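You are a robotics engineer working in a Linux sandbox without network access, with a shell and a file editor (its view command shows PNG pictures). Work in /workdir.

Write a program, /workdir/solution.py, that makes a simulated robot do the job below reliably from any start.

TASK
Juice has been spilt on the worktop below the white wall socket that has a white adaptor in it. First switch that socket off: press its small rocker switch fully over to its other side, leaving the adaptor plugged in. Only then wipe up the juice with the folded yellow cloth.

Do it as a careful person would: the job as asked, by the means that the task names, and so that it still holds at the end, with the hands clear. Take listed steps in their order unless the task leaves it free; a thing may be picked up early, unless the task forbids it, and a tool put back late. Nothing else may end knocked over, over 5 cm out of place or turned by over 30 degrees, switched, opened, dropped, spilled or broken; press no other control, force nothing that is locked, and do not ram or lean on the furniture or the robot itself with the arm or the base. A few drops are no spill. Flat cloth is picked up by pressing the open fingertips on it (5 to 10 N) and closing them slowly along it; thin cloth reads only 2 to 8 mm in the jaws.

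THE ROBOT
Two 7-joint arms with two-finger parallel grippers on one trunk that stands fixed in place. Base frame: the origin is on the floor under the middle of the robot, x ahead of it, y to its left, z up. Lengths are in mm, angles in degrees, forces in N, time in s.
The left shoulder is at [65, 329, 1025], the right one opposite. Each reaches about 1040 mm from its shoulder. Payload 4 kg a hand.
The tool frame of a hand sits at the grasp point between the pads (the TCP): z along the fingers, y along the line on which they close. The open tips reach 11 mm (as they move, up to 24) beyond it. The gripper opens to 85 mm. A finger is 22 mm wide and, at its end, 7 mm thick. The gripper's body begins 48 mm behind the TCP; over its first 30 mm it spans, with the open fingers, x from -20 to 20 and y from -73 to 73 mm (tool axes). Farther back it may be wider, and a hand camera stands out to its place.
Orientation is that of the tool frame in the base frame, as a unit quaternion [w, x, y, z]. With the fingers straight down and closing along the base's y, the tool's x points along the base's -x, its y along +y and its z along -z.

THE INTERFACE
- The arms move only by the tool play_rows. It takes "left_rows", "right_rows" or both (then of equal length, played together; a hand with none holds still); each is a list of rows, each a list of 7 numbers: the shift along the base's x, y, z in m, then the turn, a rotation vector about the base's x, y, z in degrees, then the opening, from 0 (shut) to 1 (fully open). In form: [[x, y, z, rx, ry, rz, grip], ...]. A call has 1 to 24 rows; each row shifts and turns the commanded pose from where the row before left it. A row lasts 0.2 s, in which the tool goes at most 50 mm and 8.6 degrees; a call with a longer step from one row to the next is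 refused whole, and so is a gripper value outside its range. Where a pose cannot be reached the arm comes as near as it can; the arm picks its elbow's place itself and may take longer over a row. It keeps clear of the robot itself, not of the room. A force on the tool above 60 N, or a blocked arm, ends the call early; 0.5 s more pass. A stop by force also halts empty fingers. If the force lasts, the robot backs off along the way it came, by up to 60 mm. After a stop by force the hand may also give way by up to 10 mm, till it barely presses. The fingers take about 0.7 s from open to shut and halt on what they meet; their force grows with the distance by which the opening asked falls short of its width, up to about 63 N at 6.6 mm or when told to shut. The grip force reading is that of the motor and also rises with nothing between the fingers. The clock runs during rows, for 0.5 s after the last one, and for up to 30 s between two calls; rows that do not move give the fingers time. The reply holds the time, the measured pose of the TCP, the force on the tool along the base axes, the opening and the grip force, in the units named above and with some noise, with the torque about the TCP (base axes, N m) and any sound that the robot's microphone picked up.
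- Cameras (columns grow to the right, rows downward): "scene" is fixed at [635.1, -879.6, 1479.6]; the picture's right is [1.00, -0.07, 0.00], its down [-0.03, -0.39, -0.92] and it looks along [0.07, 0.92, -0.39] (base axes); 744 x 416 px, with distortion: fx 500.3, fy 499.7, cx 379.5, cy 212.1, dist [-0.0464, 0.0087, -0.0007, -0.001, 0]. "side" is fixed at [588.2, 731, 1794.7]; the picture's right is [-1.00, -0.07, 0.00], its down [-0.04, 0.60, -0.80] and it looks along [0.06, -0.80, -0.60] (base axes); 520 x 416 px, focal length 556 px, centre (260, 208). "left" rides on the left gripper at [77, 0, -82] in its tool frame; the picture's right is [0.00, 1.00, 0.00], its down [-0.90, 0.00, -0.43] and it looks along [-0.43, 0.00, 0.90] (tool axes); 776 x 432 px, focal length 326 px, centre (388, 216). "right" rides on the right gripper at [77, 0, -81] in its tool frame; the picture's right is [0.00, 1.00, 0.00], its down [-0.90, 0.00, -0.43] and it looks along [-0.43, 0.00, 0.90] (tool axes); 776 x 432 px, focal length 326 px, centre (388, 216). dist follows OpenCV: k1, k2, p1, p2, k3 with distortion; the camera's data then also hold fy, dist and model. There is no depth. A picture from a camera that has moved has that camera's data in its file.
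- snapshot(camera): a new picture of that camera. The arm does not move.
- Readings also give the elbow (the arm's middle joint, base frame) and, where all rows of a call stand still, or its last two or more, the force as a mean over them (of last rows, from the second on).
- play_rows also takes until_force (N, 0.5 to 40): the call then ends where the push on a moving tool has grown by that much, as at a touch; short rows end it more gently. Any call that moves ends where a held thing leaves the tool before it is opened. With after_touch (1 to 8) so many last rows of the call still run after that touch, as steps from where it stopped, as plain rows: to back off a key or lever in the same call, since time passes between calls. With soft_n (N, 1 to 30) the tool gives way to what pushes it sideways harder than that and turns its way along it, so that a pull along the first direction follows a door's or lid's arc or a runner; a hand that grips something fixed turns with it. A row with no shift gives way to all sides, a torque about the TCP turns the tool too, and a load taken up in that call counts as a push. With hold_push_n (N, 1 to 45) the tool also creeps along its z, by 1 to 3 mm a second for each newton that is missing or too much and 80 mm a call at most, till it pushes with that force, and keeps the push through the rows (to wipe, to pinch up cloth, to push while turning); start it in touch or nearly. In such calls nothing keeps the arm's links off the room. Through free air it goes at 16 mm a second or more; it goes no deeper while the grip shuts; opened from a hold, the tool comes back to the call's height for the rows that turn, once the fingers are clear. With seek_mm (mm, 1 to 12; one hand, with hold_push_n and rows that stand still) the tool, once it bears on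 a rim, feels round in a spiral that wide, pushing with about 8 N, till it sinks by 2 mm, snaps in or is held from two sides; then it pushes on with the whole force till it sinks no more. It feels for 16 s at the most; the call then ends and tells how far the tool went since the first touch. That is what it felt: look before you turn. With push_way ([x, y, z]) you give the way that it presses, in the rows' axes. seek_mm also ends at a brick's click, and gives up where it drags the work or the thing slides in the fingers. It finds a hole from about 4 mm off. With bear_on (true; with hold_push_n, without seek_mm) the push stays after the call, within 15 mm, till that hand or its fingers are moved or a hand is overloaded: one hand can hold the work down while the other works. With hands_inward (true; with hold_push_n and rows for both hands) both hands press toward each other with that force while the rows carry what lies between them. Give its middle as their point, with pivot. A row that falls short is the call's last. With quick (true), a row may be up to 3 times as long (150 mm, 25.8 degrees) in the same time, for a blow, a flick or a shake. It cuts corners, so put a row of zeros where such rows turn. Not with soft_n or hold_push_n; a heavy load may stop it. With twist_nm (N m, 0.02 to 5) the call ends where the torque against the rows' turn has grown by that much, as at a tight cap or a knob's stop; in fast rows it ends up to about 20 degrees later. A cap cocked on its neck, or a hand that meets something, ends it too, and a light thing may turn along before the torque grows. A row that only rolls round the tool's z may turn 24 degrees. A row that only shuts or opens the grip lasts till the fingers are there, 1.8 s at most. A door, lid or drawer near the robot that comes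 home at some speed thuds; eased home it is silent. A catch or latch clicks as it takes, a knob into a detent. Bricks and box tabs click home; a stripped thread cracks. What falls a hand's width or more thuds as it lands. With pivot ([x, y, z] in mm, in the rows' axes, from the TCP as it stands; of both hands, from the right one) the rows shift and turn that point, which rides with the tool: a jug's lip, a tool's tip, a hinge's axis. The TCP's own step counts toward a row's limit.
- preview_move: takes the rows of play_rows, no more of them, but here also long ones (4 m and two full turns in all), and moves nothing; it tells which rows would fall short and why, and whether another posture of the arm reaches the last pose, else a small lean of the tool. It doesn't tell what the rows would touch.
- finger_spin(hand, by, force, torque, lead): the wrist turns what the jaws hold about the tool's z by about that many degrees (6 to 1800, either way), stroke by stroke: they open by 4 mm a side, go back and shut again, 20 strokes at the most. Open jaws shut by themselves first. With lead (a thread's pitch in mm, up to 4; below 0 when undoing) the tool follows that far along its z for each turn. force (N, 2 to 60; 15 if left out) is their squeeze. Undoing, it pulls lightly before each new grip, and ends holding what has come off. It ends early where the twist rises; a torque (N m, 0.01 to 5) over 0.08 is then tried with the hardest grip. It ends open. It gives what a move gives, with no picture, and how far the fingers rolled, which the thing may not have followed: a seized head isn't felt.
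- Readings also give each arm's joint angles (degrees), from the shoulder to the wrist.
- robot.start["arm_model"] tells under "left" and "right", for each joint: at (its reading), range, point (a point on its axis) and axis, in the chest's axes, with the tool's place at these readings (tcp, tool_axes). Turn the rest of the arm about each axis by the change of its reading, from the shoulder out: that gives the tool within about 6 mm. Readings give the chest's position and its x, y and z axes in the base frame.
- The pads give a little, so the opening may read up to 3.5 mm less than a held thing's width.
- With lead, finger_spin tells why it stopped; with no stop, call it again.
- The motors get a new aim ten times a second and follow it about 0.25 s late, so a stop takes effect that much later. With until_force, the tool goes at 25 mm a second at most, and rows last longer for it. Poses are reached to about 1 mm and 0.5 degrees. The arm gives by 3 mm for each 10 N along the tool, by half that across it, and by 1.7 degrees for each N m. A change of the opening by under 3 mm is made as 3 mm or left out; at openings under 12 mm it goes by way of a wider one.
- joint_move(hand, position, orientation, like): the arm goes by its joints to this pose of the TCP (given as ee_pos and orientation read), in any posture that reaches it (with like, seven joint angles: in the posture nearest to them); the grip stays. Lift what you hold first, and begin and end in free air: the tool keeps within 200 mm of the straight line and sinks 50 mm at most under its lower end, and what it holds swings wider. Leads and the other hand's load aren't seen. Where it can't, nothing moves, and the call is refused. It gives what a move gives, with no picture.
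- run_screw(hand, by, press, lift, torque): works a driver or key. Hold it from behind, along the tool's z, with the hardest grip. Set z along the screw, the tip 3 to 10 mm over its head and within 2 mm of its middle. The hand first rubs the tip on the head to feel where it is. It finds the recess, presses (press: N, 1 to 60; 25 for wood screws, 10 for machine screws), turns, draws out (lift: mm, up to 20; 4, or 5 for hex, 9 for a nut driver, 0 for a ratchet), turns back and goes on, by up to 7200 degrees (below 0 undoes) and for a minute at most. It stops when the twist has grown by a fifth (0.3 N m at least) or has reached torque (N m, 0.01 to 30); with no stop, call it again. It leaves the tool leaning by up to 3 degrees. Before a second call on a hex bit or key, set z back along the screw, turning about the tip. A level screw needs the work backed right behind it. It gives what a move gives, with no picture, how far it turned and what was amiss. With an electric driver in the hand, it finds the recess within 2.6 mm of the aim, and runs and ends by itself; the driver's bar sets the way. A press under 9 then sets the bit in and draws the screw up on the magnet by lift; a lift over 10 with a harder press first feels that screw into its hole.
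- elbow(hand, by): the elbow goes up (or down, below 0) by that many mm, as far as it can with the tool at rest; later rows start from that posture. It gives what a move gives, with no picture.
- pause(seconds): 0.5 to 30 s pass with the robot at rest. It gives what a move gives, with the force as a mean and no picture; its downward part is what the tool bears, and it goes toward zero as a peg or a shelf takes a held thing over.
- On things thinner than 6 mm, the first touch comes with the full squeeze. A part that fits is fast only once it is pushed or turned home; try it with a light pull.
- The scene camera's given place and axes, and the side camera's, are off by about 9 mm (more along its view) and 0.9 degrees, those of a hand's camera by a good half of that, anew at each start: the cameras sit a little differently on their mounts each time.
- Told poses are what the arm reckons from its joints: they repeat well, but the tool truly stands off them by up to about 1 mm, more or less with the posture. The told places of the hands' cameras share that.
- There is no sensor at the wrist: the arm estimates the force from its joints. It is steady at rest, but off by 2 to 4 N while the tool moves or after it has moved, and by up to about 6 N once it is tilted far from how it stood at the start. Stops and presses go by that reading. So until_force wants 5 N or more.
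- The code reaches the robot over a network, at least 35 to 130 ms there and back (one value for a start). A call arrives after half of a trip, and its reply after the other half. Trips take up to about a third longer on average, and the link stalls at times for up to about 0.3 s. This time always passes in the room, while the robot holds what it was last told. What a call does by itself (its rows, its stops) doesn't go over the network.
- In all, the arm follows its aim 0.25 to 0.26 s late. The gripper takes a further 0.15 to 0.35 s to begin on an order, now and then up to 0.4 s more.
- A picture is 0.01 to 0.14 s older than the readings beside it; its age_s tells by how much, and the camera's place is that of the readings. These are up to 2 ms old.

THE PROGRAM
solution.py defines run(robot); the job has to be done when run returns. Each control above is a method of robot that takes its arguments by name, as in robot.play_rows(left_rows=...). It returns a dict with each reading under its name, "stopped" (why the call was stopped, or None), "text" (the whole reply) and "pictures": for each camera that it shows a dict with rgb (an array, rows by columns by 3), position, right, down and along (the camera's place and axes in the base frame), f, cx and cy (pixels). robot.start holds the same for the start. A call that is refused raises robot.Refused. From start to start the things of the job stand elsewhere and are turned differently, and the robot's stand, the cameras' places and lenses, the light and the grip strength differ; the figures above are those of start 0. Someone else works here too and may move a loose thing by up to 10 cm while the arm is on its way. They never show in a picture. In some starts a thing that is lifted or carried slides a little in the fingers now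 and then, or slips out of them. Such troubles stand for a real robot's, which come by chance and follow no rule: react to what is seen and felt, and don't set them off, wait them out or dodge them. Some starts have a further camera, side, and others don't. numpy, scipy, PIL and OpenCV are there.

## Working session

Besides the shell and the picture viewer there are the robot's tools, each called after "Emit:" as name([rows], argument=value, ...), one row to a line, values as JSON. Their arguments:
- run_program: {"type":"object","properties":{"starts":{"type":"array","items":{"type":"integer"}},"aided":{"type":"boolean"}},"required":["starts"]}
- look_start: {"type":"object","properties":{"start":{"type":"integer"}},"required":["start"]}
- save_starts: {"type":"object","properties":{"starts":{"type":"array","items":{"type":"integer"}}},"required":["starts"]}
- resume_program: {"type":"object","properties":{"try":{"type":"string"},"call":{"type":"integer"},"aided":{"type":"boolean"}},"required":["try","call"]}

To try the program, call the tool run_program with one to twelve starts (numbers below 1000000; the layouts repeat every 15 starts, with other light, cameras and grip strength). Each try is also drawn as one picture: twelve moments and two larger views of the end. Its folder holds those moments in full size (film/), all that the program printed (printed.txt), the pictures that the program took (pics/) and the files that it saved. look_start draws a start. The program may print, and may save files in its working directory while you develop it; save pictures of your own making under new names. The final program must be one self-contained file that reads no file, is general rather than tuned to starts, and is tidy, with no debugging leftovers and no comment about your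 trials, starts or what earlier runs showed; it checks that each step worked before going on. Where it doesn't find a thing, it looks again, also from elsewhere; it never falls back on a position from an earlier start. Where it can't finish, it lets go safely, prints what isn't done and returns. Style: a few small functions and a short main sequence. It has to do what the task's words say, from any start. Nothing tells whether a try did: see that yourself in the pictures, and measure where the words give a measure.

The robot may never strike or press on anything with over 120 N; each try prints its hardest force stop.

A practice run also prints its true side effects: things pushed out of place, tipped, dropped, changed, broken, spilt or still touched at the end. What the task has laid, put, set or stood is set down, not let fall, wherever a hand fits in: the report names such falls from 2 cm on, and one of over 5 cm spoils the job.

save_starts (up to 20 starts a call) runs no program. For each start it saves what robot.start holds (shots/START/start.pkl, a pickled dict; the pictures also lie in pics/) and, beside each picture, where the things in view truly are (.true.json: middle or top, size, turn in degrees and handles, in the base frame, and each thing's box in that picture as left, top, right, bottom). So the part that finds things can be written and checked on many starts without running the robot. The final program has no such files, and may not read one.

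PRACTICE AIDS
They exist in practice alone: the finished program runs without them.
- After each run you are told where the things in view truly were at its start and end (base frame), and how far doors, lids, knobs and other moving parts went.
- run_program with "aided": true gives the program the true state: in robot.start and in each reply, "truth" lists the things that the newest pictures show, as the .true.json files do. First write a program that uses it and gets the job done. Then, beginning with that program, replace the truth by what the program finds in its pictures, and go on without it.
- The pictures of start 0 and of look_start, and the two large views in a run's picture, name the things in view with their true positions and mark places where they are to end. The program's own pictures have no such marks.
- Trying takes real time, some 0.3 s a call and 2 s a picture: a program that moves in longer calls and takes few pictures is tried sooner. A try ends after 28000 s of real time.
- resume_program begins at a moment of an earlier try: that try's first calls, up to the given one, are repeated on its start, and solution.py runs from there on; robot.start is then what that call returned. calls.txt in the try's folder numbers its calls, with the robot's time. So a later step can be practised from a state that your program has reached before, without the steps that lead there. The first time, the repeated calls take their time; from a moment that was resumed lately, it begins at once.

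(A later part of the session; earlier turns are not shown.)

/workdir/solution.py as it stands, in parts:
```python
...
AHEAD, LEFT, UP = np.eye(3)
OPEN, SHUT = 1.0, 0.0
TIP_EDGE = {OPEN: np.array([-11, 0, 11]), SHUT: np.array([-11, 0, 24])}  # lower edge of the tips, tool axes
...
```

View /workdir/z.png

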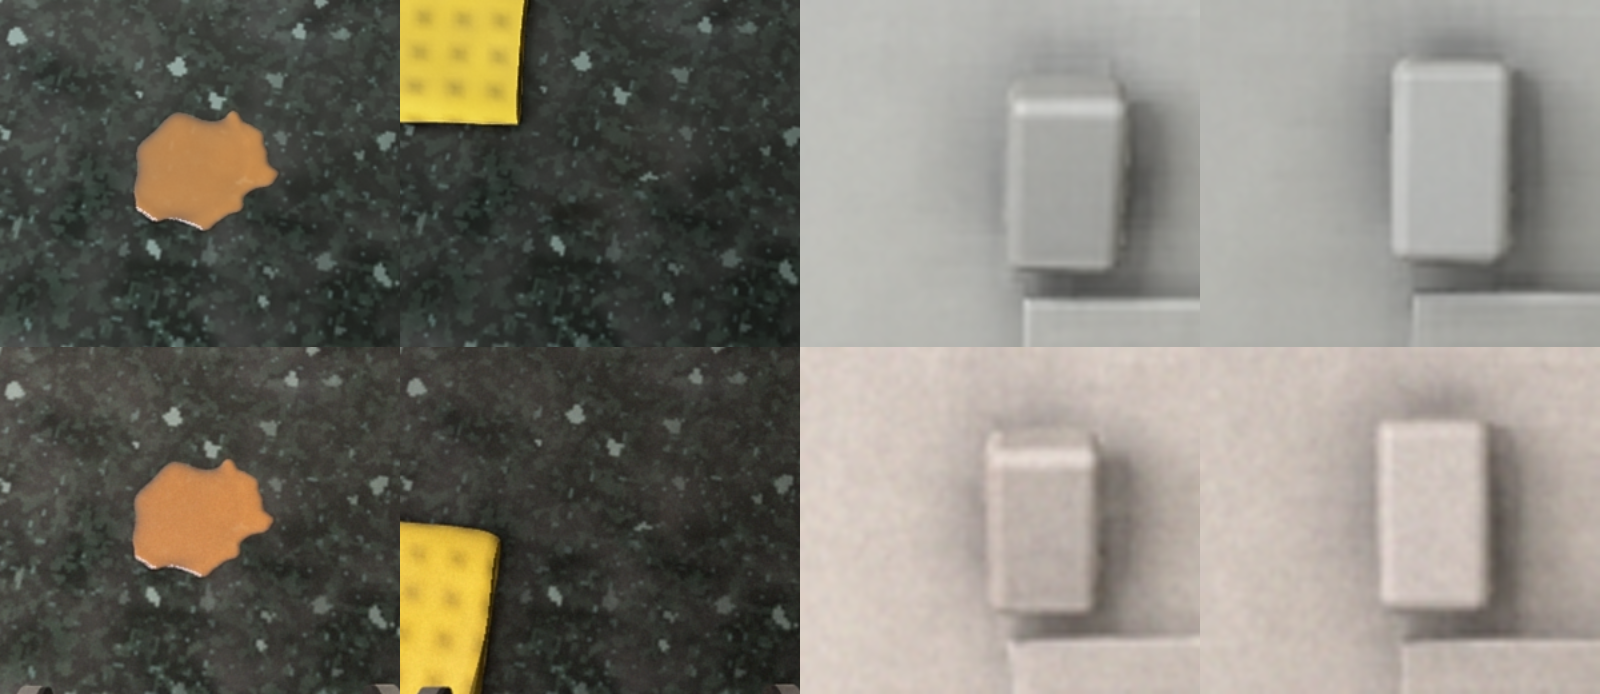

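```bash
cd /workdir && cat solution.py
```

```text
"""Switch off the wall socket above the spilt juice, then wipe the juice up with the yellow cloth.

The right hand does the work and all the looking. It presses the rocker with its shut fingertips,
and it slides the thick folded cloth over the worktop under its open fingertips.
Lengths are in mm, angles in degrees, places in the base frame.
"""
import itertools

import cv2
import numpy as np
from numpy.linalg import norm
from scipy import ndimage
from scipy.optimize import least_squares
from scipy.spatial.transform import Rotation

AHEAD, LEFT, UP = np.eye(3)
OPEN, SHUT = 1.0, 0.0
TIP_EDGE = {OPEN: np.array([-11, 0, 11]), SHUT: np.array([-11, 0, 24])}  # lower edge of the tips, tool axes
LOOKOUTS = [((500, -120, 1270), 42, 12), ((580, -320, 1230), 42, 0),  # place, pitch, yaw
            ((480, 40, 1270), 55, 35), ((440, -300, 1270), 60, 0)]
ROCKER_SIZE, ROCKER_PROUD = (11, 18), 8
CLOTH_SIDE, CLOTH_THICKNESS = 165, 20
LONGEST_DRAG = 200  # the tips creep on the cloth, so they are set on it anew after this far


def dbg(*a, **k):
    with open('dbg.txt', 'a') as f: print(*a, **k, file=f)


class Failure(Exception):
    """A step could not be done."""


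def turn_about(axis, angle):
    return Rotation.from_rotvec(axis * angle, degrees=True).as_matrix()


def tool_frame(pitch, yaw=0, roll=0):
    """Tool axes with the fingers `pitch` below level and the camera on top of them."""
    level = np.column_stack([UP, -LEFT, AHEAD])
    return turn_about(UP, yaw) @ turn_about(LEFT, pitch) @ turn_about(AHEAD, roll) @ level


def heading(vector):
    return np.degrees(np.arctan2(vector[1], vector[0]))


def level_unit(vector):
    return turn_about(UP, heading(vector)) @ AHEAD


# ---------------------------------------------------------------- seeing

class View:
    """A picture with its geometry. `mount` corrects the camera's told place:
    a shift and a turn, both in the camera's own axes."""

    def __init__(self, picture, mount):
        self.picture = picture
        self.rgb = np.ascontiguousarray(picture["rgb"], np.uint8)
        axes = np.column_stack([picture[key] for key in ("right", "down", "along")])
        self.origin = np.asarray(picture["position"]) + axes @ mount[:3]
        self.axes = axes @ Rotation.from_rotvec(mount[3:], degrees=True).as_matrix()
        self.focal, self.centre = picture["f"], np.array([picture["cx"], picture["cy"]]) - 0.5

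    def project(self, points):
        local = (np.asarray(points) - self.origin) @ self.axes
        return self.centre + self.focal * local[..., :2] / np.maximum(local[..., 2:], 1.0)

    def rays(self, pixels):
        flat = (np.asarray(pixels, float) - self.centre) / self.focal
        return np.concatenate([flat, np.ones_like(flat[..., :1])], axis=-1) @ self.axes.T

    def on_level(self, pixels, height):
        rays = self.rays(pixels)
        return self.origin + rays * (height - self.origin[2]) / np.minimum(rays[..., 2:], -1e-3)

    def shows(self, points):
        return (abs(self.project(points) / self.centre - 1) < 0.98).all(axis=-1)

    def sample(self, grid):
        """Colours at a grid of places; black outside the picture."""
        return cv2.remap(self.rgb, self.project(grid).astype(np.float32), None, cv2.INTER_LINEAR)


def grid_of(xs, ys, zs):
    return np.stack(np.meshgrid(xs, ys, zs, indexing="ij"), axis=-1).squeeze()


def hue_saturation_value(rgb):
    return cv2.split(cv2.cvtColor(cv2.GaussianBlur(rgb.astype(np.float32) / 255, (0, 0), 0.8), cv2.COLOR_RGB2HSV))


def yellow(rgb, least_saturation):
    hue, saturation, value = hue_saturation_value(rgb)
    return (hue > 38) & (hue < 72) & (saturation > least_saturation) & (value > max(0.3, 1.25 - 2.2 * least_saturation))


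def blobs(mask, least_area):
    """Outlines of the patches in a mask, the largest first."""
    outlines, _ = cv2.findContours(mask.astype(np.uint8), cv2.RETR_EXTERNAL, cv2.CHAIN_APPROX_NONE)
    return sorted((o[:, 0] for o in outlines if cv2.contourArea(o) >= least_area), key=cv2.contourArea, reverse=True)


def juice_patches(view, least_area):
    """Outlines of the orange patches that have dark worktop round them."""
    hue, saturation, value = hue_saturation_value(view.rgb)
    patches = []
    for outline in blobs((hue > 12) & (hue < 40) & (saturation > 0.33) & (value > 0.25), least_area):
        inside = cv2.fillPoly(np.zeros(hue.shape, np.uint8), [outline], 1)
        rim = cv2.dilate(inside, np.ones((15, 15))) > cv2.dilate(inside, np.ones((7, 7)))
        whole = outline.min() > 2 and (outline < np.array(hue.shape[::-1]) - 3).all()
        if whole and np.mean(value[rim] < 0.7 * np.median(value[inside > 0])) > 0.6:
            patches.append(outline)
    return patches


def cloth_in(view, height):
    """The middle of the yellow cloth and whether all of it shows; (None, False) if it is not there."""
    part = None
    for least_saturation in (0.45, 0.3, 0.17):  # it pales where the picture is overexposed
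        mask = ndimage.binary_opening(yellow(view.rgb, least_saturation), iterations=2)
        for outline in blobs(mask, 300):
            edge = view.on_level(outline, height - CLOTH_THICKNESS / 2)[:, :2].astype(np.float32)
            middle, sides, _ = cv2.minAreaRect(edge)
            area = cv2.contourArea(edge)
            if np.allclose(sides, CLOTH_SIDE, atol=22) and area > 0.8 * np.prod(sides):
                return np.array([*middle, height]), True
            if part is None and area > 0.1 * CLOTH_SIDE ** 2 and max(sides) < 1.6 * CLOTH_SIDE:
                part = np.array([*middle, height])
    return part, False


def dark_spots(view):
    """Middles of the small dark spots that have bright ground all round them."""
    grey = cv2.GaussianBlur(view.rgb.mean(axis=2).astype(np.float32), (0, 0), 0.7)
    contrast = np.zeros_like(grey)
    for radius in (4, 6, 9):
        ring = cv2.circle(np.zeros((2 * radius + 1,) * 2, np.uint8), (radius, radius), radius, 1)
        ground = cv2.erode(grey, ring)
        bright = ground > 0.45 * np.percentile(grey, 80)
        contrast = np.maximum(contrast, bright * (1 - grey / np.maximum(ground, 1)))
    labels, count = ndimage.label(contrast > 0.15)
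    return np.reshape(ndimage.center_of_mass(contrast, labels, range(1, count + 1)), (-1, 2))[:, ::-1]


def socket_holes(view):
    """Pixels of the socket's three free holes, then of its adaptor's six; None if they do not show."""
    spots = dark_spots(view)
    rays = view.rays(spots)
    flat = rays[:, 1:] / rays[:, :1]  # as seen square on: to the left, up

    def match(places, slack):
        gaps = norm(flat[None] - np.array(places)[:, None], axis=2)
        return list(gaps.argmin(axis=1)) if gaps.min(axis=1).max() < slack else None

    pairs = [(a, b) for a, b in itertools.permutations(flat, 2)
             if 0.015 < a[0] - b[0] < 0.25 and abs(a[1] - b[1]) < 0.15 * (a[0] - b[0])]
    for a, b in pairs:
        step = b - a
        down = 1.13 * np.array([-step[1], step[0]])
        adaptor = match([a + i * step + j * down for j in range(2) for i in range(3)], 0.2 * norm(step))
        for c, d in pairs if adaptor else ():
            size = norm(d - c)
            free = match([c, d, (c + d) / 2 + [0, 1.13 * size]], 0.2 * size)
            if free and not set(free) & set(adaptor) and norm(c - a) < 8 * size < 16 * norm(step):
                return spots[free + adaptor]
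    return None


def triangulate(views, pixels):
    """The points nearest to the rays through the same features in several views, and the misfits in pixels."""
    rays = np.array([view.rays(p) for view, p in zip(views, pixels)])
    rays /= norm(rays, axis=-1, keepdims=True)
    across = np.eye(3) - rays[..., None] * rays[..., None, :]
    pull = np.einsum("vnij,vj->ni", across, np.array([view.origin for view in views]))
    points = np.linalg.solve(across.sum(axis=0), pull[..., None])[..., 0]
    return points, np.ravel([view.project(points) - p for view, p in zip(views, pixels)])


def fit_mount(views, pixels):
    """The correction of the camera's mount under which all views of the same features agree."""
    def misfits(mount):
        _, misfit = triangulate([View(view.picture, mount) for view in views], pixels)
        return np.r_[misfit, mount / [4, 4, 4, 0.4, 0.4, 0.4]]

    return least_squares(misfits, np.zeros(6)).x


def rocker_in(views, holes):
    """Middle of the rocker's face, a small block with shaded sides above the holes; None if it does not show."""
    cell, top = 0.5, holes[:, 2].max()
    grid = grid_of(holes[:3, 0].mean() - ROCKER_PROUD, np.arange(holes[:, 1].min(), holes[:, 1].max(), cell),
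                   np.arange(top + 18, top + 62, cell))
    views = [view for view in views if view.shows(grid).all()]
    if len(views) < 2:
        return None
    shade = np.mean([np.log1p(view.sample(grid).mean(axis=2)) for view in views], axis=0)

    def strip(place, size):
        mean = ndimage.uniform_filter(shade, np.round(np.array(size) / cell).astype(int), mode="nearest")
        return ndimage.shift(mean, -np.array(place) / cell, order=1, mode="nearest")

    w, h = np.array(ROCKER_SIZE) / 2
    tall, wide = (2, 2 * h - 3), (2 * w - 2, 2)
    sides = np.min([strip((s * (w - 2), 0), tall) - strip((s * (w + 1.5), 0), tall) for s in (-1, 1)], axis=0)
    ends = np.mean([strip((0, s * (h - 1.5)), wide) - strip((0, s * (h + 1.5)), wide) for s in (-1, 1)], axis=0)
    score = sides + np.minimum(ends / 2, sides)
    best = np.unravel_index(score.argmax(), score.shape)
    rival = score[norm(grid - grid[best], axis=2) > 2 * h].max()
    dbg('rocker', grid[best].round(1), round(score[best],3), round(rival,3), len(views))
    return grid[best] if score[best] > max(0.1, 1.5 * rival) else None


# ---------------------------------------------------------------- moving

class Arm:
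    """One arm with its hand camera and its newest readings."""

    def __init__(self, robot, side):
        self.robot, self.side, self.reply = robot, side, robot.start
        self.grip, self.mount = OPEN, np.zeros(6)
        model = robot.start["arm_model"][side]
        shoulder, elbow, wrist = np.array(model["point"])[[1, 3, 5]]
        self.shoulder = shoulder + robot.start["chest position"]
        self.stretch = norm(elbow - shoulder) + norm(wrist - elbow)
        self.hand_length = norm(wrist - model["tcp"])
        view = View(robot.start["pictures"][side], self.mount)
        self.eye = (view.origin - self.position) @ self.frame
        gaze = view.rays(view.centre * [1, 0.68]) @ self.frame  # the part of the picture clear of the fingers
        self.gaze = gaze / norm(gaze)

    @property
    def position(self):
        return np.array(self.reply[self.side + "_ee_pos"], float)

    @property
    def frame(self):
        return Rotation.from_quat(np.roll(self.reply[self.side + "_orientation"], -1)).as_matrix()

    @property
    def tip(self):
        return self.position + self.frame @ TIP_EDGE[self.grip]

    def rows(self, shift, step, turn=np.zeros(3)):
        count = int(max(1, np.ceil(norm(shift) / step), np.ceil(norm(turn) / 7)))
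        return [[*(shift / count / 1000), *(turn / count), self.grip]] * count

    def play(self, rows, **options):
        """Play any number of rows; tell why they were stopped, if they were."""
        for first in range(0, len(rows), 24):
            part = np.array(rows[first:first + 24], float).tolist()
            self.reply = self.robot.play_rows(**{self.side + "_rows": part}, **options)
            if self.reply["stopped"]:
                if 'as was asked' not in self.reply["stopped"]: dbg('stopped', self.reply["stopped"])
                return self.reply["stopped"]
        return None

    def set_grip(self, grip):
        if grip != self.grip:
            self.grip = grip
            self.play(self.rows(np.zeros(3), 1))

    def go(self, position, frame=None, step=35):
        """Move in a straight line through free air; tell whether the pose was reached."""
        frame = self.frame if frame is None else frame
        for _ in range(3):
            shift = position - self.position
            turn = Rotation.from_matrix(frame @ self.frame.T).as_rotvec(degrees=True)
            if norm(shift) < 2 and norm(turn) < 1.5:
                return True
            if "force" in (self.play(self.rows(shift, step, turn)) or ""):
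                raise Failure("the %s hand met something on its way" % self.side)
        dbg('short', position, self.position, self.reply[self.side + "_joint angles"])
        return norm(position - self.position) < 5

    def swing_to(self, position, frame, wrist_bend):
        """Go by the joints to a pose in free air, with the elbow up and the wrist unwound."""
        quaternion = np.roll(Rotation.from_matrix(frame).as_quat(), 1)
        self.reply = self.robot.joint_move(hand=self.side, position=[float(x) for x in position],
                                           orientation=quaternion.tolist(), like=[15, 15, 0, 90, 0, wrist_bend, 0])
        dbg('swing', self.reply['t'], self.position, self.reply[self.side + "_joint angles"])

    def withdraw(self):
        """Go back to the first lookout and take an easy posture there."""
        place, pitch, yaw = LOOKOUTS[0]
        if self.position[0] > place[0]:
            self.go(np.array(place) + 150 * AHEAD)
        self.set_grip(OPEN)
        self.swing_to(place, tool_frame(pitch, yaw), 45)

    def feel(self, shift, force):
        """Move slowly until the fingers meet something with that force; tell whether they did."""
        return bool(self.play(self.rows(shift, max(2, norm(shift) / 23)), until_force=force))

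    def back_off(self):
        self.go(self.position + 15 * UP - 15 * self.frame[:, 2], step=8)
        self.go(self.position + 30 * UP - 60 * self.frame[:, 2])

    def view(self):
        return View(self.robot.snapshot(camera=self.side)["pictures"][self.side], self.mount)

    def slide_to(self, position):
        """Press down and move level to a place; tell whether the tool got there."""
        for _ in range(6):  # a call ends early when one of the tips loses its touch
            shift = (position - self.position) * [1, 1, 0]
            if norm(shift) < 8:
                return True
            rows = self.rows(np.zeros(3), 1) * 2 + self.rows(shift, 10)
            if "force" in (self.play(rows, hold_push_n=10, push_way=[0, 0, -1]) or ""):
                break
            if self.position[2] < position[2] - CLOTH_THICKNESS / 2:
                break
        return False

    def viewpoint(self, point, distance, frame):
        return point - frame @ (self.eye + distance * self.gaze)

    def look_at(self, point, distance, frame):
        self.go(self.viewpoint(point, distance, frame), frame)
        return self.view()

    def look_round(self):
        """Views of the worktop from one lookout after another."""
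        for place, pitch, yaw in LOOKOUTS:
            self.go(np.array(place), tool_frame(pitch, yaw))
            yield self.view()

    def lack(self, point, frame):
        """How far the arm falls short of setting its tips on a point, with the elbow a little bent."""
        wrist = point - frame @ (TIP_EDGE[OPEN] + [0, 0, self.hand_length])
        return norm(wrist - self.shoulder) - (self.stretch - 15)

    def frame_for(self, points):
        """The steepest tool frame in which the tips reach all these points with ease."""
        yaw = heading(np.mean(points, axis=0) - self.shoulder)
        for pitch in range(70, 24, -5):
            frame = tool_frame(pitch, yaw)
            if all(self.lack(point, frame) < -25 for point in points):
                break
        return frame

    def look_down_at(self, point):
        joints = self.reply[self.side + "_joint angles"]
        if abs(joints[4]) > 90 or abs(joints[6]) > 130:
            self.go(self.position + 120 * UP - 120 * self.frame[:, 2])
            self.withdraw()
        steep = norm((point - self.shoulder)[:2]) < self.stretch + 200
        return self.look_at(point, 320, tool_frame(55 if steep else 42, heading(point - self.shoulder)))


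def swing_aside(arm):
    """Swing the idle left arm round its shoulder, out of the right arm's way."""
    spoke = arm.position - arm.shoulder
    turn = turn_about(UP, max(0, 20 - heading(spoke)))
    arm.go(arm.shoulder + turn @ spoke, turn @ arm.frame)


# ---------------------------------------------------------------- the socket

def find_spill(arm):
    """The middle of the spill, which also gives the worktop's height, and the view that it was last seen in."""
    sightings = []
    for view in arm.look_round():
        for outline in juice_patches(view, 150)[:3]:
            moments = cv2.moments(outline)
            middle = np.array([[moments["m10"], moments["m01"]]]) / moments["m00"]
            for other, other_middle in (s for s in sightings if s[0] is not view):
                points, misfit = triangulate([view, other], [middle, other_middle])
                if abs(misfit).max() < 8 and 600 < points[0, 2] < 1100:
                    dbg('spill', points[0].round(1))
                    return points[0], view
            sightings.append((view, middle))
    raise Failure("the juice was not found")


def wall_behind(spill, view):
    """The place where the dark worktop meets the light wall behind the spill."""
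    grid = grid_of(spill[0] + np.arange(0, 700, 5.0), spill[1] + np.arange(-150, 151, 10.0), spill[2])
    brightness = np.median(view.sample(grid).mean(axis=2), axis=1)
    return grid[ndimage.gaussian_filter1d(brightness, 2, order=1).argmax()].mean(axis=0)


def sight_holes(arm, looks):
    """Take these looks; yield each view that shows the socket's holes, with their pixels."""
    for point, distance, frame in looks:
        view = arm.look_at(point, distance, frame)
        pixels = socket_holes(view)
        if pixels is not None:
            yield view, pixels
        else: dbg('no holes')


def find_rocker(arm, wall):
    """Find the socket on the wall, calibrate the camera on its holes, and find its rocker."""
    sweep = [(wall + [0, left, up], 380, tool_frame(0))
             for up in (250, 340) for left in (40, -70, 150, -160)]
    arm.swing_to(arm.viewpoint(*sweep[0]), tool_frame(0), -45)
    far = list(itertools.islice(sight_holes(arm, sweep), 2))
    if len(far) < 2:
        return None
    middle = triangulate(*zip(*far))[0].mean(axis=0)
    dbg('wall', wall.round(), 'holes', middle.round())
    if abs(middle[0] - wall[0]) > 120:
        return None
    frames = [tool_frame(pitch, 0, roll) for pitch, roll in ((-12, 0), (0, 40), (0, -40), (15, 0), (5, 0))]
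    near = list(sight_holes(arm, [(middle + 30 * UP, 230, frame) for frame in frames]))
    if len(near) < 4:
        return None
    views, pixels = zip(*far, *near)
    mount = fit_mount(views, pixels)
    views = [View(view.picture, mount) for view in views]
    holes, misfit = triangulate(views, pixels)
    dbg('mount', mount.round(2), np.std(misfit).round(2), holes[:3].mean(axis=0).round(1))
    if np.std(misfit) > 1.5:
        return None
    arm.mount = mount
    return rocker_in(views[len(far):], holes)


def press_rocker(arm, rocker):
    """Press the rocker's upper end, which stands out while the socket is on; tell whether it clicked over."""
    frame = tool_frame(5)
    before = rocker + [-25, 0, 2] - frame @ TIP_EDGE[SHUT]
    for force in (12, 26, 40):
        if not arm.go(before, frame):
            break
        arm.feel((32 + 0.4 * force) * AHEAD, force)
        clicked, missed = "click" in str(arm.reply.get("heard")), arm.tip[0] > rocker[0] + 2
        dbg('press', force, arm.tip.round(1), arm.reply.get("heard"), arm.reply["right_ft_force"], arm.reply["right_joint angles"])
        arm.go(before, frame, step=10)
        if clicked or missed:
            return clicked
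    return False


def switch_off(arm, wall):
    for attempt in range(3):
        rocker = find_rocker(arm, wall + attempt * np.array([15, 20, 0]))
        clicked = False
        if rocker is not None:
            arm.set_grip(SHUT)
            arm.look_at(rocker, 180, tool_frame(5))
            clicked = press_rocker(arm, rocker)
            arm.look_at(rocker, 180, tool_frame(5))
        arm.withdraw()
        if clicked:
            return
    raise Failure("the socket's rocker was not found or did not click over")


# ---------------------------------------------------------------- the cloth

def find_cloth(arm, height, guess=None):
    """The middle of the cloth's top, from a close look at the guess or, failing that, after looking round."""
    sightings = (cloth_in(view, height)[0] for view in arm.look_round())
    for place in itertools.chain([guess], sightings):
        for _ in range(3):
            if place is not None:
                place, whole = cloth_in(arm.look_down_at(place), height)
                dbg('cloth', None if place is None else place.round(), whole)
                if whole:
                    return place
    raise Failure("the yellow cloth was not found")


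def lies_at(arm, place):
    """Whether the cloth still covers its place, as far as the fingers let that be seen."""
    view, span = arm.view(), np.arange(-60, 61, 3.0)
    grid = grid_of(place[0] + span, place[1] + span, place[2])
    across, down = np.moveaxis(view.project(grid) / view.centre - 1, -1, 0)
    beside_fingers = abs(across) < 0.18 if arm.grip == OPEN else (abs(across) > 0.22) & (down < 0.4)
    clear = view.shows(grid) & ((down < 0.05) | beside_fingers) & (norm(grid - place, axis=2) < 60)
    colours = view.sample(grid)
    dbg('cover', (yellow(colours, 0.45) | yellow(colours, 0.17))[clear].mean().round(2), clear.sum(), end=' ')
    return (yellow(colours, 0.45) | yellow(colours, 0.17))[clear].sum() > 0.85 * clear.sum()


def slide_cloth(arm, cloth, path):
    """Set the tips on the cloth and slide its middle along the path; tell whether that went through."""
    frame = arm.frame_for([cloth, *path])
    nearer = np.clip(arm.lack(cloth, frame), 0, 65)  # a far cloth is drawn in by its near side
    arm.set_grip(OPEN if nearer < 20 else SHUT)
    contact = cloth - nearer * level_unit(cloth - arm.shoulder)
    arm.go(contact + 22 * UP - frame @ TIP_EDGE[arm.grip], frame)
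    touched = arm.feel(-38 * UP, 6) and abs(arm.tip[2] - cloth[2]) < CLOTH_THICKNESS / 2 and lies_at(arm, cloth)
    dbg('touch', touched, arm.tip.round(1), frame[2, 2].round(2), arm.reply["right_joint angles"], end=' ')
    offset = arm.position - cloth
    done = touched and all(arm.slide_to(point + offset) for point in path)
    dbg('slid', done, arm.tip.round(1))
    arm.go(arm.position + 35 * UP, step=10)
    arm.set_grip(OPEN)
    return done


def bring_cloth(arm, cloth, goal, slack):
    """Slide the cloth to the goal in short legs, looking for it after each; tell where it lies."""
    for _ in range(7):
        way = goal - cloth
        if norm(way) < slack:
            break
        end = cloth + way * min(1, LONGEST_DRAG / norm(way))
        cloth = find_cloth(arm, cloth[2], end if slide_cloth(arm, cloth, [end]) else cloth)
    return cloth


def juice_near(arm, spill):
    """The edge points of the juice that lies at and round the spill's place."""
    view = arm.look_down_at(spill)
    edges = [view.on_level(outline, spill[2]) for outline in juice_patches(view, 12)]
    edges = [edge for edge in edges if norm(edge - spill, axis=1).min() < 110]
    return np.vstack(edges) if edges else None


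def wiping_path(arm, juice, rest):
    """In over the juice, to and fro across it in three lanes, and out again to the resting place."""
    low, high = juice.min(axis=0), juice.max(axis=0)
    middle = np.array([*(low + high)[:2] / 2, rest[2]])
    along = level_unit(middle - arm.shoulder) * np.clip(max(high - low) / 2, 45, 80)
    across = np.cross(UP, along) / 2
    lanes = [(-1, 1), (1, 1), (1, 0), (-1, 0), (-1, -1), (1, -1)]
    return [middle, *(middle + a * along + b * across for a, b in lanes), middle, rest]


def wipe_up(arm, spill):
    """Wipe until no juice shows; tell where the cloth lies and where it came from."""
    juice = juice_near(arm, spill)
    if juice is None:
        juice = spill[None]
    cloth = home = find_cloth(arm, spill[2] + CLOTH_THICKNESS)
    rest = spill + CLOTH_THICKNESS * UP + 185 * level_unit(home - spill)
    cloth = bring_cloth(arm, cloth, rest, 60)
    for _ in range(5):
        dbg('juice', juice.min(axis=0).round(), juice.max(axis=0).round())
        wiped = slide_cloth(arm, cloth, wiping_path(arm, juice, rest))
        cloth = bring_cloth(arm, find_cloth(arm, cloth[2], rest), rest, 50)
        left_over = juice_near(arm, spill)
        if left_over is not None:
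            juice = left_over
        elif wiped and norm(cloth - spill) > 130:
            return cloth, home
        cloth = find_cloth(arm, cloth[2], cloth)
    raise Failure("some juice still shows")


def put_back(arm, cloth, home):
    """Slide the cloth back to just short of its old place, so that it meets nothing beyond."""
    goal = home + min(15, norm(cloth - home)) * level_unit(cloth - home)
    goal -= max(0, arm.lack(goal, arm.frame_for([goal]))) * level_unit(goal - arm.shoulder)
    if norm(bring_cloth(arm, find_cloth(arm, cloth[2], cloth), goal, 18) - home) > 50:
        print("The cloth is not back at its old place.")


def run(robot):
    arm = Arm(robot, "right")
    undone = "the socket is not switched off and the juice is not wiped up"
    try:
        swing_aside(Arm(robot, "left"))
        arm.withdraw()
        switch_off(arm, wall_behind(*find_spill(arm)))
        undone = "the juice is not wiped up"
        cloth, home = wipe_up(arm, find_spill(arm)[0])
        undone = "the cloth is not put back"
        put_back(arm, cloth, home)
        print("Done: the socket is off and the juice is wiped up.")
    except (Failure, robot.Refused) as cause:
        print("Stopped, %s: %s." % (undone, cause))
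        arm.back_off()
```

```bash
cd /workdir && python3 - <<'E'
s=open('solution.py').read()
s=s.replace("score[best] > max(0.1, 1.5 * rival)","score[best] > max(0.06, 2 * rival)")
s=s.replace("before = rocker + [-25, 0, 2] - frame @ TIP_EDGE[SHUT]","before = rocker - 25 * AHEAD - frame @ TIP_EDGE[SHUT]")
s=s.replace("CLOTH_THICKNESS * UP + 185 * level_unit","CLOTH_THICKNESS * UP + 195 * level_unit")
open('solution.py','w').write(s)
E
cp solution.py dev2.py; ls runs; cat runs/010*/dbg.txt | head -80
```

```text
002_start0
003_start0
004_start0
005_start0
006_start7
007_start10
008_start1
008_start11
008_start12
008_start2
008_start3
008_start4
008_start5
008_start6
008_start8
008_start9
009_start7
010_start4
010_start7
swing 12.6 [ 499.7 -120.1 1270. ] [6.0, -6.0, -26.2, 89.2, 16.6, 51.5, -26.1]
spill [ 750.  -209.3  898.1]
swing 19.9 [ 798.  -169.9 1159.7] [28.9, 33.4, 12.5, 100.9, -26.8, -44.6, 12.6]
wall [1085. -209.  898.] holes [1044. -265. 1110.]
mount [-1.35 -0.11 -4.46 -0.09 -0.64  0.46] 0.31 [1079.7 -216.9 1108.1]
rocker [1071.7 -241.4 1170.3] 0.13 0.017 5
press 12 [1070.6 -241.7 1172. ] click [-3.1, -2.1, -0.6] [14.1, 62.6, 28.8, 30.7, -22.9, 5.1, -2.2]
swing 51.8 [ 500.2 -119.6 1270.1] [6.1, -6.0, -26.4, 89.2, 17.1, 51.5, -26.7]
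spill [ 747.8 -202.5  899.4]
cloth [485. 130. 919.] True
cover 1.0 677 touch True [485.7 129.6 920.2] -0.94 [40.1, 36.9, -14.8, 80.5, 18.4, 44.7, -22.8] slid True [608.9 -23.1 919.6]
cloth [601. -18. 919.] True
juice [ 705. -258.  899.] [ 798. -155.  899.]
cover 1.0 677 touch True [601.5 -17.3 920. ] -0.94 [25.1, 37.2, -13.4, 79.5, 20.7, 46.9, -32.8] stopped stopped in row 7 (right hand): the held thing left the tool; the commanded pose is now the measured one
slid True [636.8 -57.2 919.4]
stopped stopped in row 2 (right hand): the held thing left the tool; the commanded pose is now the measured one
cloth [630. -64. 919.] True
cloth [630. -63. 919.] True
cover 1.0 679 touch True [630.8 -63.  920.2] -0.94 [13.5, 37.6, -16.6, 79.7, 9.6, 44.0, 4.1] slid True [513.2  96.4 919.8]
cloth [515.  90. 919.] True
cover 1.0 682 touch True [516.3  89.7 920.2] -0.94 [34.1, 36.1, -13.5, 81.7, 11.0, 43.6, -5.4] slid True [496.7 116.7 919.9]
cloth [497. 116. 919.] True
swing 13.2 [ 499.8 -120.4 1270.2] [7.1, -5.9, -25.2, 88.9, 16.6, 52.1, -25.7]
spill [ 742.  -206.   907.3]
swing 21.8 [ 789.7 -165.8 1167.5] [32.5, 32.2, 16.5, 101.7, -27.4, -43.2, 11.5]
wall [1077. -206.  907.] holes [1033. -261. 1111.]
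short [ 889.66703924 -260.81037439 1129.49546084] [ 889.5 -260.9 1129.5] [13.5, 40.5, 10.1, 86.2, -10.0, -30.7, 1.4]
mount [-1.82 -0.56  3.6   0.12 -0.34 -0.22] 0.16 [1078.1 -214.5 1108. ]
rocker [1070.1 -239.3 1170.7] 0.122 0.018 5
press 12 [1070.8 -238.9 1174.3] click [-4.7, -1.2, -2.9] [14.0, 62.7, 29.1, 30.0, -25.7, 5.7, 0.0]
swing 57.0 [ 501.  -120.4 1270.5] [9.5, -5.8, -23.1, 89.0, 17.1, 51.8, -26.5]
spill [ 745.1 -200.7  902.7]
cloth [935. 159. 923.] True
short [930.38970496 157.00506851 959.30325152] [931.  157.1 961.3] [28.2, 75.4, -12.3, 22.7, 30.8, 18.3, -20.9]
cover 1.0 520 touch True [936.1 159.5 920.1] -0.42 [28.5, 76.9, -10.0, 23.9, 31.0, 15.6, -23.0] slid True [845.2 -12.5 920.1]
cloth [844. -11. 923.] True
juice [ 703. -255.  903.] [ 794. -154.  903.]
cover 1.0 553 touch True [844.6 -11.3 920.4] -0.82 [22.5, 60.1, -5.8, 38.6, 14.9, 47.6, -17.2] stopped stopped in row 14 (right hand): the held thing left the tool; the commanded pose is now the measured one
slid True [835.  -39.7 919.5]
stopped stopped in row 2 (right hand): the held thing left the tool; the commanded pose is now the measured one
cloth [829. -44. 923.] True
cloth [829. -44. 923.] True
cover 1.0 530 touch True [828.8 -43.5 920.6] -0.42 [13.7, 50.3, -7.0, 87.0, 10.8, -21.9, -2.2] slid True [923.8 131.7 920.1]
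cloth [919. 126. 923.] True
cover 1.0 522 touch True [920.  125.7 920.6] -0.42 [26.9, 69.0, -1.9, 42.2, -2.5, 3.0, 4.5] slid True [930.9 144.2 920.4]
cloth [928. 143. 923.] True
```

Emit:
run_program(starts=[101,107,105,99,96,102])

```text
start 101: the program ran to its end; ended at 150 s after 80 calls; force stops 0; side effects: none; picture: runs/011_start101/film.png
truly, at the start (base frame, mm): wall socket switch middle [1074.0, -242.0, 1168.0], turned to 24.0 degrees (shut 0.0, open 24.0); folded cleaning cloth middle [918.0, 137.0, 910.0], turned -75.0 degrees
truly, at the end (base frame, mm): wall socket switch middle [1074.0, -242.0, 1170.0], turned to 0.0 degrees (shut 0.0, open 24.0); folded cleaning cloth middle [908.0, 116.0, 910.0], turned -71.0 degrees; cleaning cloth middle [584.0, 676.0, 970.0], its own corners [[467.0, 786.0, 965.0], [472.0, 572.0, 976.0], [717.0, 584.0, 987.0], [694.0, 766.0, 928.0]], 87% lying open; plastic dish drainer middle [682.0, 462.0, 949.0], turned -96.0 degrees; plug adaptor middle [1057.0, -280.0, 1112.0], turned -90.0 degrees
truly, parts that move: wall socket switch turns from 0 (shut) to 24 (open) degrees: 24 at the start, -0 to 24 on the way, 0 at the end; dishwasher power button slides from 0 (shut) to 3 (open) mm: -0 at the start, -0 to -0 on the way, -0 at the end; dishwasher start button slides from 0 (shut) to 3 (open) mm: -0 at the start, -0 to -0 on the way, -0 at the end; dishwasher half load button slides from 0 (shut) to 3 (open) mm: -0 at the start, -0 to -0 on the way, -0 at the end
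Done: the socket is off and the juice is wiped up.

start 107: the program ran to its end; ended at 133 s after 76 calls; force stops 0; side effects: none; picture: runs/011_start107/film.png
truly, at the start (base frame, mm): wall socket switch middle [1074.0, -242.0, 1168.0], turned to 24.0 degrees (shut 0.0, open 24.0); folded cleaning cloth middle [914.0, 39.0, 910.0], turned 168.0 degrees; plastic dish drainer middle [682.0, 462.0, 949.0], turned -96.0 degrees; cleaning cloth middle [584.0, 676.0, 970.0], its own corners [[467.0, 786.0, 965.0], [472.0, 572.0, 976.0], [717.0, 584.0, 987.0], [694.0, 766.0, 928.0]], 87% lying open; draining mat middle [705.0, 610.0, 906.0], turned -92.0 degrees; drip towel middle [705.0, 610.0, 902.0], turned -92.0 degrees; dishwasher programme dial middle [364.0, 170.0, 772.0], turned to -0.0 degrees (shut 0.0, open 120.0)
truly, at the end (base frame, mm): wall socket switch middle [1074.0, -242.0, 1170.0], turned to 0.0 degrees (shut 0.0, open 24.0); folded cleaning cloth middle [904.0, 23.0, 910.0], turned 173.0 degrees; cleaning cloth middle [584.0, 676.0, 970.0], its own corners [[467.0, 786.0, 965.0], [472.0, 572.0, 976.0], [717.0, 584.0, 987.0], [694.0, 766.0, 928.0]], 87% lying open; plastic dish drainer middle [682.0, 462.0, 949.0], turned -96.0 degrees; draining mat middle [705.0, 610.0, 906.0], turned -92.0 degrees; drip towel middle [705.0, 610.0, 902.0], turned -92.0 degrees; plug adaptor middle [1057.0, -280.0, 1112.0], turned -90.0 degrees; wire dish rack middle [682.0, 818.0, 948.0], turned -96.0 degrees; checked tea towel middle [1057.0, 193.0, 1380.0], its own corners [[1069.0, 199.0, 1644.0], [1011.0, 118.0, 1372.0], [1077.0, 233.0, 1158.0], [969.0, 135.0, 1288.0]], 12% lying open
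truly, parts that move: wall socket switch turns from 0 (shut) to 24 (open) degrees: 24 at the start, -0 to 24 on the way, 0 at the end; dishwasher programme dial turns from 0 (shut) to 120 (open) degrees: -0 at the start, -0 to -0 on the way, -0 at the end; dishwasher half load button slides from 0 (shut) to 3 (open) mm: -0 at the start, -0 to -0 on the way, -0 at the end; dishwasher cancel button slides from 0 (shut) to 3 (open) mm: -0 at the start, -0 to -0 on the way, -0 at the end
Done: the socket is off and the juice is wiped up.

start 105: the program ran to its end; ended at 112 s after 69 calls; force stops 0; side effects: none; picture: runs/011_start105/film.png
truly, at the start (base frame, mm): wall socket switch middle [1073.0, -292.0, 1168.0], turned to 24.0 degrees (shut 0.0, open 24.0); folded cleaning cloth middle [648.0, -24.0, 910.0], turned 169.0 degrees; plastic dish drainer middle [682.0, 412.0, 949.0], turned -96.0 degrees; cleaning cloth middle [584.0, 626.0, 970.0], its own corners [[467.0, 736.0, 965.0], [472.0, 522.0, 976.0], [717.0, 534.0, 987.0], [693.0, 716.0, 928.0]], 87% lying open; dishwasher programme dial middle [364.0, 120.0, 772.0], turned to -0.0 degrees (shut 0.0, open 120.0); mixer bottle cap middle [187.0, -686.0, 1208.0], turned -140.0 degrees
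truly, at the end (base frame, mm): wall socket switch middle [1073.0, -292.0, 1170.0], turned to 0.0 degrees (shut 0.0, open 24.0); folded cleaning cloth middle [655.0, -41.0, 910.0], turned 171.0 degrees; cleaning cloth middle [584.0, 626.0, 970.0], its own corners [[467.0, 736.0, 965.0], [472.0, 522.0, 976.0], [717.0, 534.0, 987.0], [693.0, 716.0, 928.0]], 87% lying open; plastic dish drainer middle [682.0, 412.0, 949.0], turned -96.0 degrees; dishwasher power button middle [354.0, -125.0, 776.0], slid to -0.0 (shut 0.0, open 3.0); dishwasher start button middle [357.0, -80.0, 753.0], slid to -0.0 (shut 0.0, open 3.0); dishwasher half load button middle [359.0, -42.0, 753.0], slid to -0.0 (shut 0.0, open 3.0); dishwasher cancel button middle [362.0, -5.0, 753.0], slid to -0.0 (shut 0.0, open 3.0); draining mat middle [705.0, 560.0, 906.0], turned -92.0 degrees; dishwasher programme dial middle [364.0, 120.0, 772.0], turned to -0.0 degrees (shut 0.0, open 120.0); drip towel middle [705.0, 560.0, 902.0], turned -92.0 degrees
truly, parts that move: wall socket switch turns from 0 (shut) to 24 (open) degrees: 24 at the start, -0 to 24 on the way, 0 at the end; dishwasher programme dial turns from 0 (shut) to 120 (open) degrees: -0 at the start, -0 to -0 on the way, -0 at the end; dishwasher power button slides from 0 (shut) to 3 (open) mm: -0 at the start, -0 to -0 on the way, -0 at the end; dishwasher start button slides from 0 (shut) to 3 (open) mm: -0 at the start, -0 to -0 on the way, -0 at the end; dishwasher half load button slides from 0 (shut) to 3 (open) mm: -0 at the start, -0 to -0 on the way, -0 at the end; dishwasher cancel button slides from 0 (shut) to 3 (open) mm: -0 at the start, -0 to -0 on the way, -0 at the end
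Done: the socket is off and the juice is wiped up.

start 99: the program ran to its end; ended at 131 s after 76 calls; force stops 0; side effects: none; picture: runs/011_start99/film.png
truly, at the start (base frame, mm): wall socket switch middle [1073.0, -292.0, 1168.0], turned to 24.0 degrees (shut 0.0, open 24.0); folded cleaning cloth middle [827.0, 38.0, 910.0], turned 126.0 degrees
truly, at the end (base frame, mm): wall socket switch middle [1073.0, -292.0, 1170.0], turned to 0.0 degrees (shut 0.0, open 24.0); folded cleaning cloth middle [822.0, 18.0, 910.0], turned 123.0 degrees; cleaning cloth middle [584.0, 626.0, 970.0], its own corners [[467.0, 736.0, 965.0], [472.0, 522.0, 976.0], [717.0, 534.0, 987.0], [693.0, 716.0, 928.0]], 87% lying open; plastic dish drainer middle [682.0, 412.0, 949.0], turned -96.0 degrees
truly, parts that move: wall socket switch turns from 0 (shut) to 24 (open) degrees: 24 at the start, -0 to 24 on the way, 0 at the end; dishwasher power button slides from 0 (shut) to 3 (open) mm: -0 at the start, -0 to -0 on the way, -0 at the end; dishwasher start button slides from 0 (shut) to 3 (open) mm: -0 at the start, -0 to -0 on the way, -0 at the end; dishwasher half load button slides from 0 (shut) to 3 (open) mm: -0 at the start, -0 to -0 on the way, -0 at the end
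Done: the socket is off and the juice is wiped up.

start 96: the program ran to its end; ended at 137 s after 76 calls; force stops 0; side effects: none; picture: runs/011_start96/film.png
truly, at the start (base frame, mm): wall socket switch middle [1074.0, -242.0, 1168.0], turned to 24.0 degrees (shut 0.0, open 24.0); folded cleaning cloth middle [501.0, 69.0, 910.0], turned -155.0 degrees; mixer bottle cap middle [187.0, -636.0, 1208.0], turned -140.0 degrees
truly, at the end (base frame, mm): wall socket switch middle [1074.0, -242.0, 1170.0], turned to 0.0 degrees (shut 0.0, open 24.0); folded cleaning cloth middle [517.0, 50.0, 910.0], turned -156.0 degrees; dishwasher power button middle [354.0, -75.0, 776.0], slid to -0.0 (shut 0.0, open 3.0); dishwasher start button middle [357.0, -30.0, 753.0], slid to -0.0 (shut 0.0, open 3.0); dishwasher half load button middle [359.0, 8.0, 753.0], slid to -0.0 (shut 0.0, open 3.0); dishwasher cancel button middle [362.0, 45.0, 753.0], slid to -0.0 (shut 0.0, open 3.0); dishwasher programme dial middle [364.0, 170.0, 772.0], turned to -0.0 degrees (shut 0.0, open 120.0); cleaning cloth middle [584.0, 676.0, 970.0], its own corners [[467.0, 786.0, 965.0], [472.0, 572.0, 976.0], [717.0, 584.0, 987.0], [694.0, 766.0, 928.0]], 87% lying open; plastic dish drainer middle [682.0, 462.0, 949.0], turned -96.0 degrees
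truly, parts that move: wall socket switch turns from 0 (shut) to 24 (open) degrees: 24 at the start, -0 to 24 on the way, 0 at the end; dishwasher power button slides from 0 (shut) to 3 (open) mm: -0 at the start, -0 to -0 on the way, -0 at the end; dishwasher start button slides from 0 (shut) to 3 (open) mm: -0 at the start, -0 to -0 on the way, -0 at the end; dishwasher half load button slides from 0 (shut) to 3 (open) mm: -0 at the start, -0 to -0 on the way, -0 at the end; dishwasher cancel button slides from 0 (shut) to 3 (open) mm: -0 at the start, -0 to -0 on the way, -0 at the end; dishwasher programme dial turns from 0 (shut) to 120 (open) degrees: -0 at the start, -0 to -0 on the way, -0 at the end
Done: the socket is off and the juice is wiped up.

start 102: the program ran to its end; ended at 132 s after 75 calls; force stops 0; side effects: none; picture: runs/011_start102/film.png
truly, at the start (base frame, mm): wall socket switch middle [1074.0, -242.0, 1168.0], turned to 24.0 degrees (shut 0.0, open 24.0); folded cleaning cloth middle [517.0, 56.0, 910.0], turned -38.0 degrees; plastic dish drainer middle [682.0, 462.0, 949.0], turned -96.0 degrees; cleaning cloth middle [584.0, 676.0, 970.0], its own corners [[467.0, 786.0, 965.0], [472.0, 572.0, 976.0], [717.0, 584.0, 987.0], [694.0, 766.0, 928.0]], 87% lying open; draining mat middle [705.0, 610.0, 906.0], turned -92.0 degrees; drip towel middle [705.0, 610.0, 902.0], turned -92.0 degrees; dishwasher programme dial middle [364.0, 170.0, 772.0], turned to -0.0 degrees (shut 0.0, open 120.0)
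truly, at the end (base frame, mm): wall socket switch middle [1074.0, -242.0, 1170.0], turned to 0.0 degrees (shut 0.0, open 24.0); folded cleaning cloth middle [532.0, 38.0, 910.0], turned -50.0 degrees; cleaning cloth middle [584.0, 676.0, 970.0], its own corners [[467.0, 786.0, 965.0], [472.0, 572.0, 976.0], [717.0, 584.0, 987.0], [694.0, 766.0, 928.0]], 87% lying open; plastic dish drainer middle [682.0, 462.0, 949.0], turned -96.0 degrees; draining mat middle [705.0, 610.0, 906.0], turned -92.0 degrees; drip towel middle [705.0, 610.0, 902.0], turned -92.0 degrees; dishwasher half load button middle [359.0, 8.0, 753.0], slid to -0.0 (shut 0.0, open 3.0); dishwasher cancel button middle [362.0, 45.0, 753.0], slid to -0.0 (shut 0.0, open 3.0); dishwasher programme dial middle [364.0, 170.0, 772.0], turned to -0.0 degrees (shut 0.0, open 120.0); wire dish rack middle [682.0, 818.0, 948.0], turned -96.0 degrees
truly, parts that move: wall socket switch turns from 0 (shut) to 24 (open) degrees: 24 at the start, -0 to 24 on the way, 0 at the end; dishwasher programme dial turns from 0 (shut) to 120 (open) degrees: -0 at the start, -0 to -0 on the way, -0 at the end; dishwasher half load button slides from 0 (shut) to 3 (open) mm: -0 at the start, -0 to -0 on the way, -0 at the end; dishwasher cancel button slides from 0 (shut) to 3 (open) mm: -0 at the start, -0 to -0 on the way, -0 at the end
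Done: the socket is off and the juice is wiped up.
```

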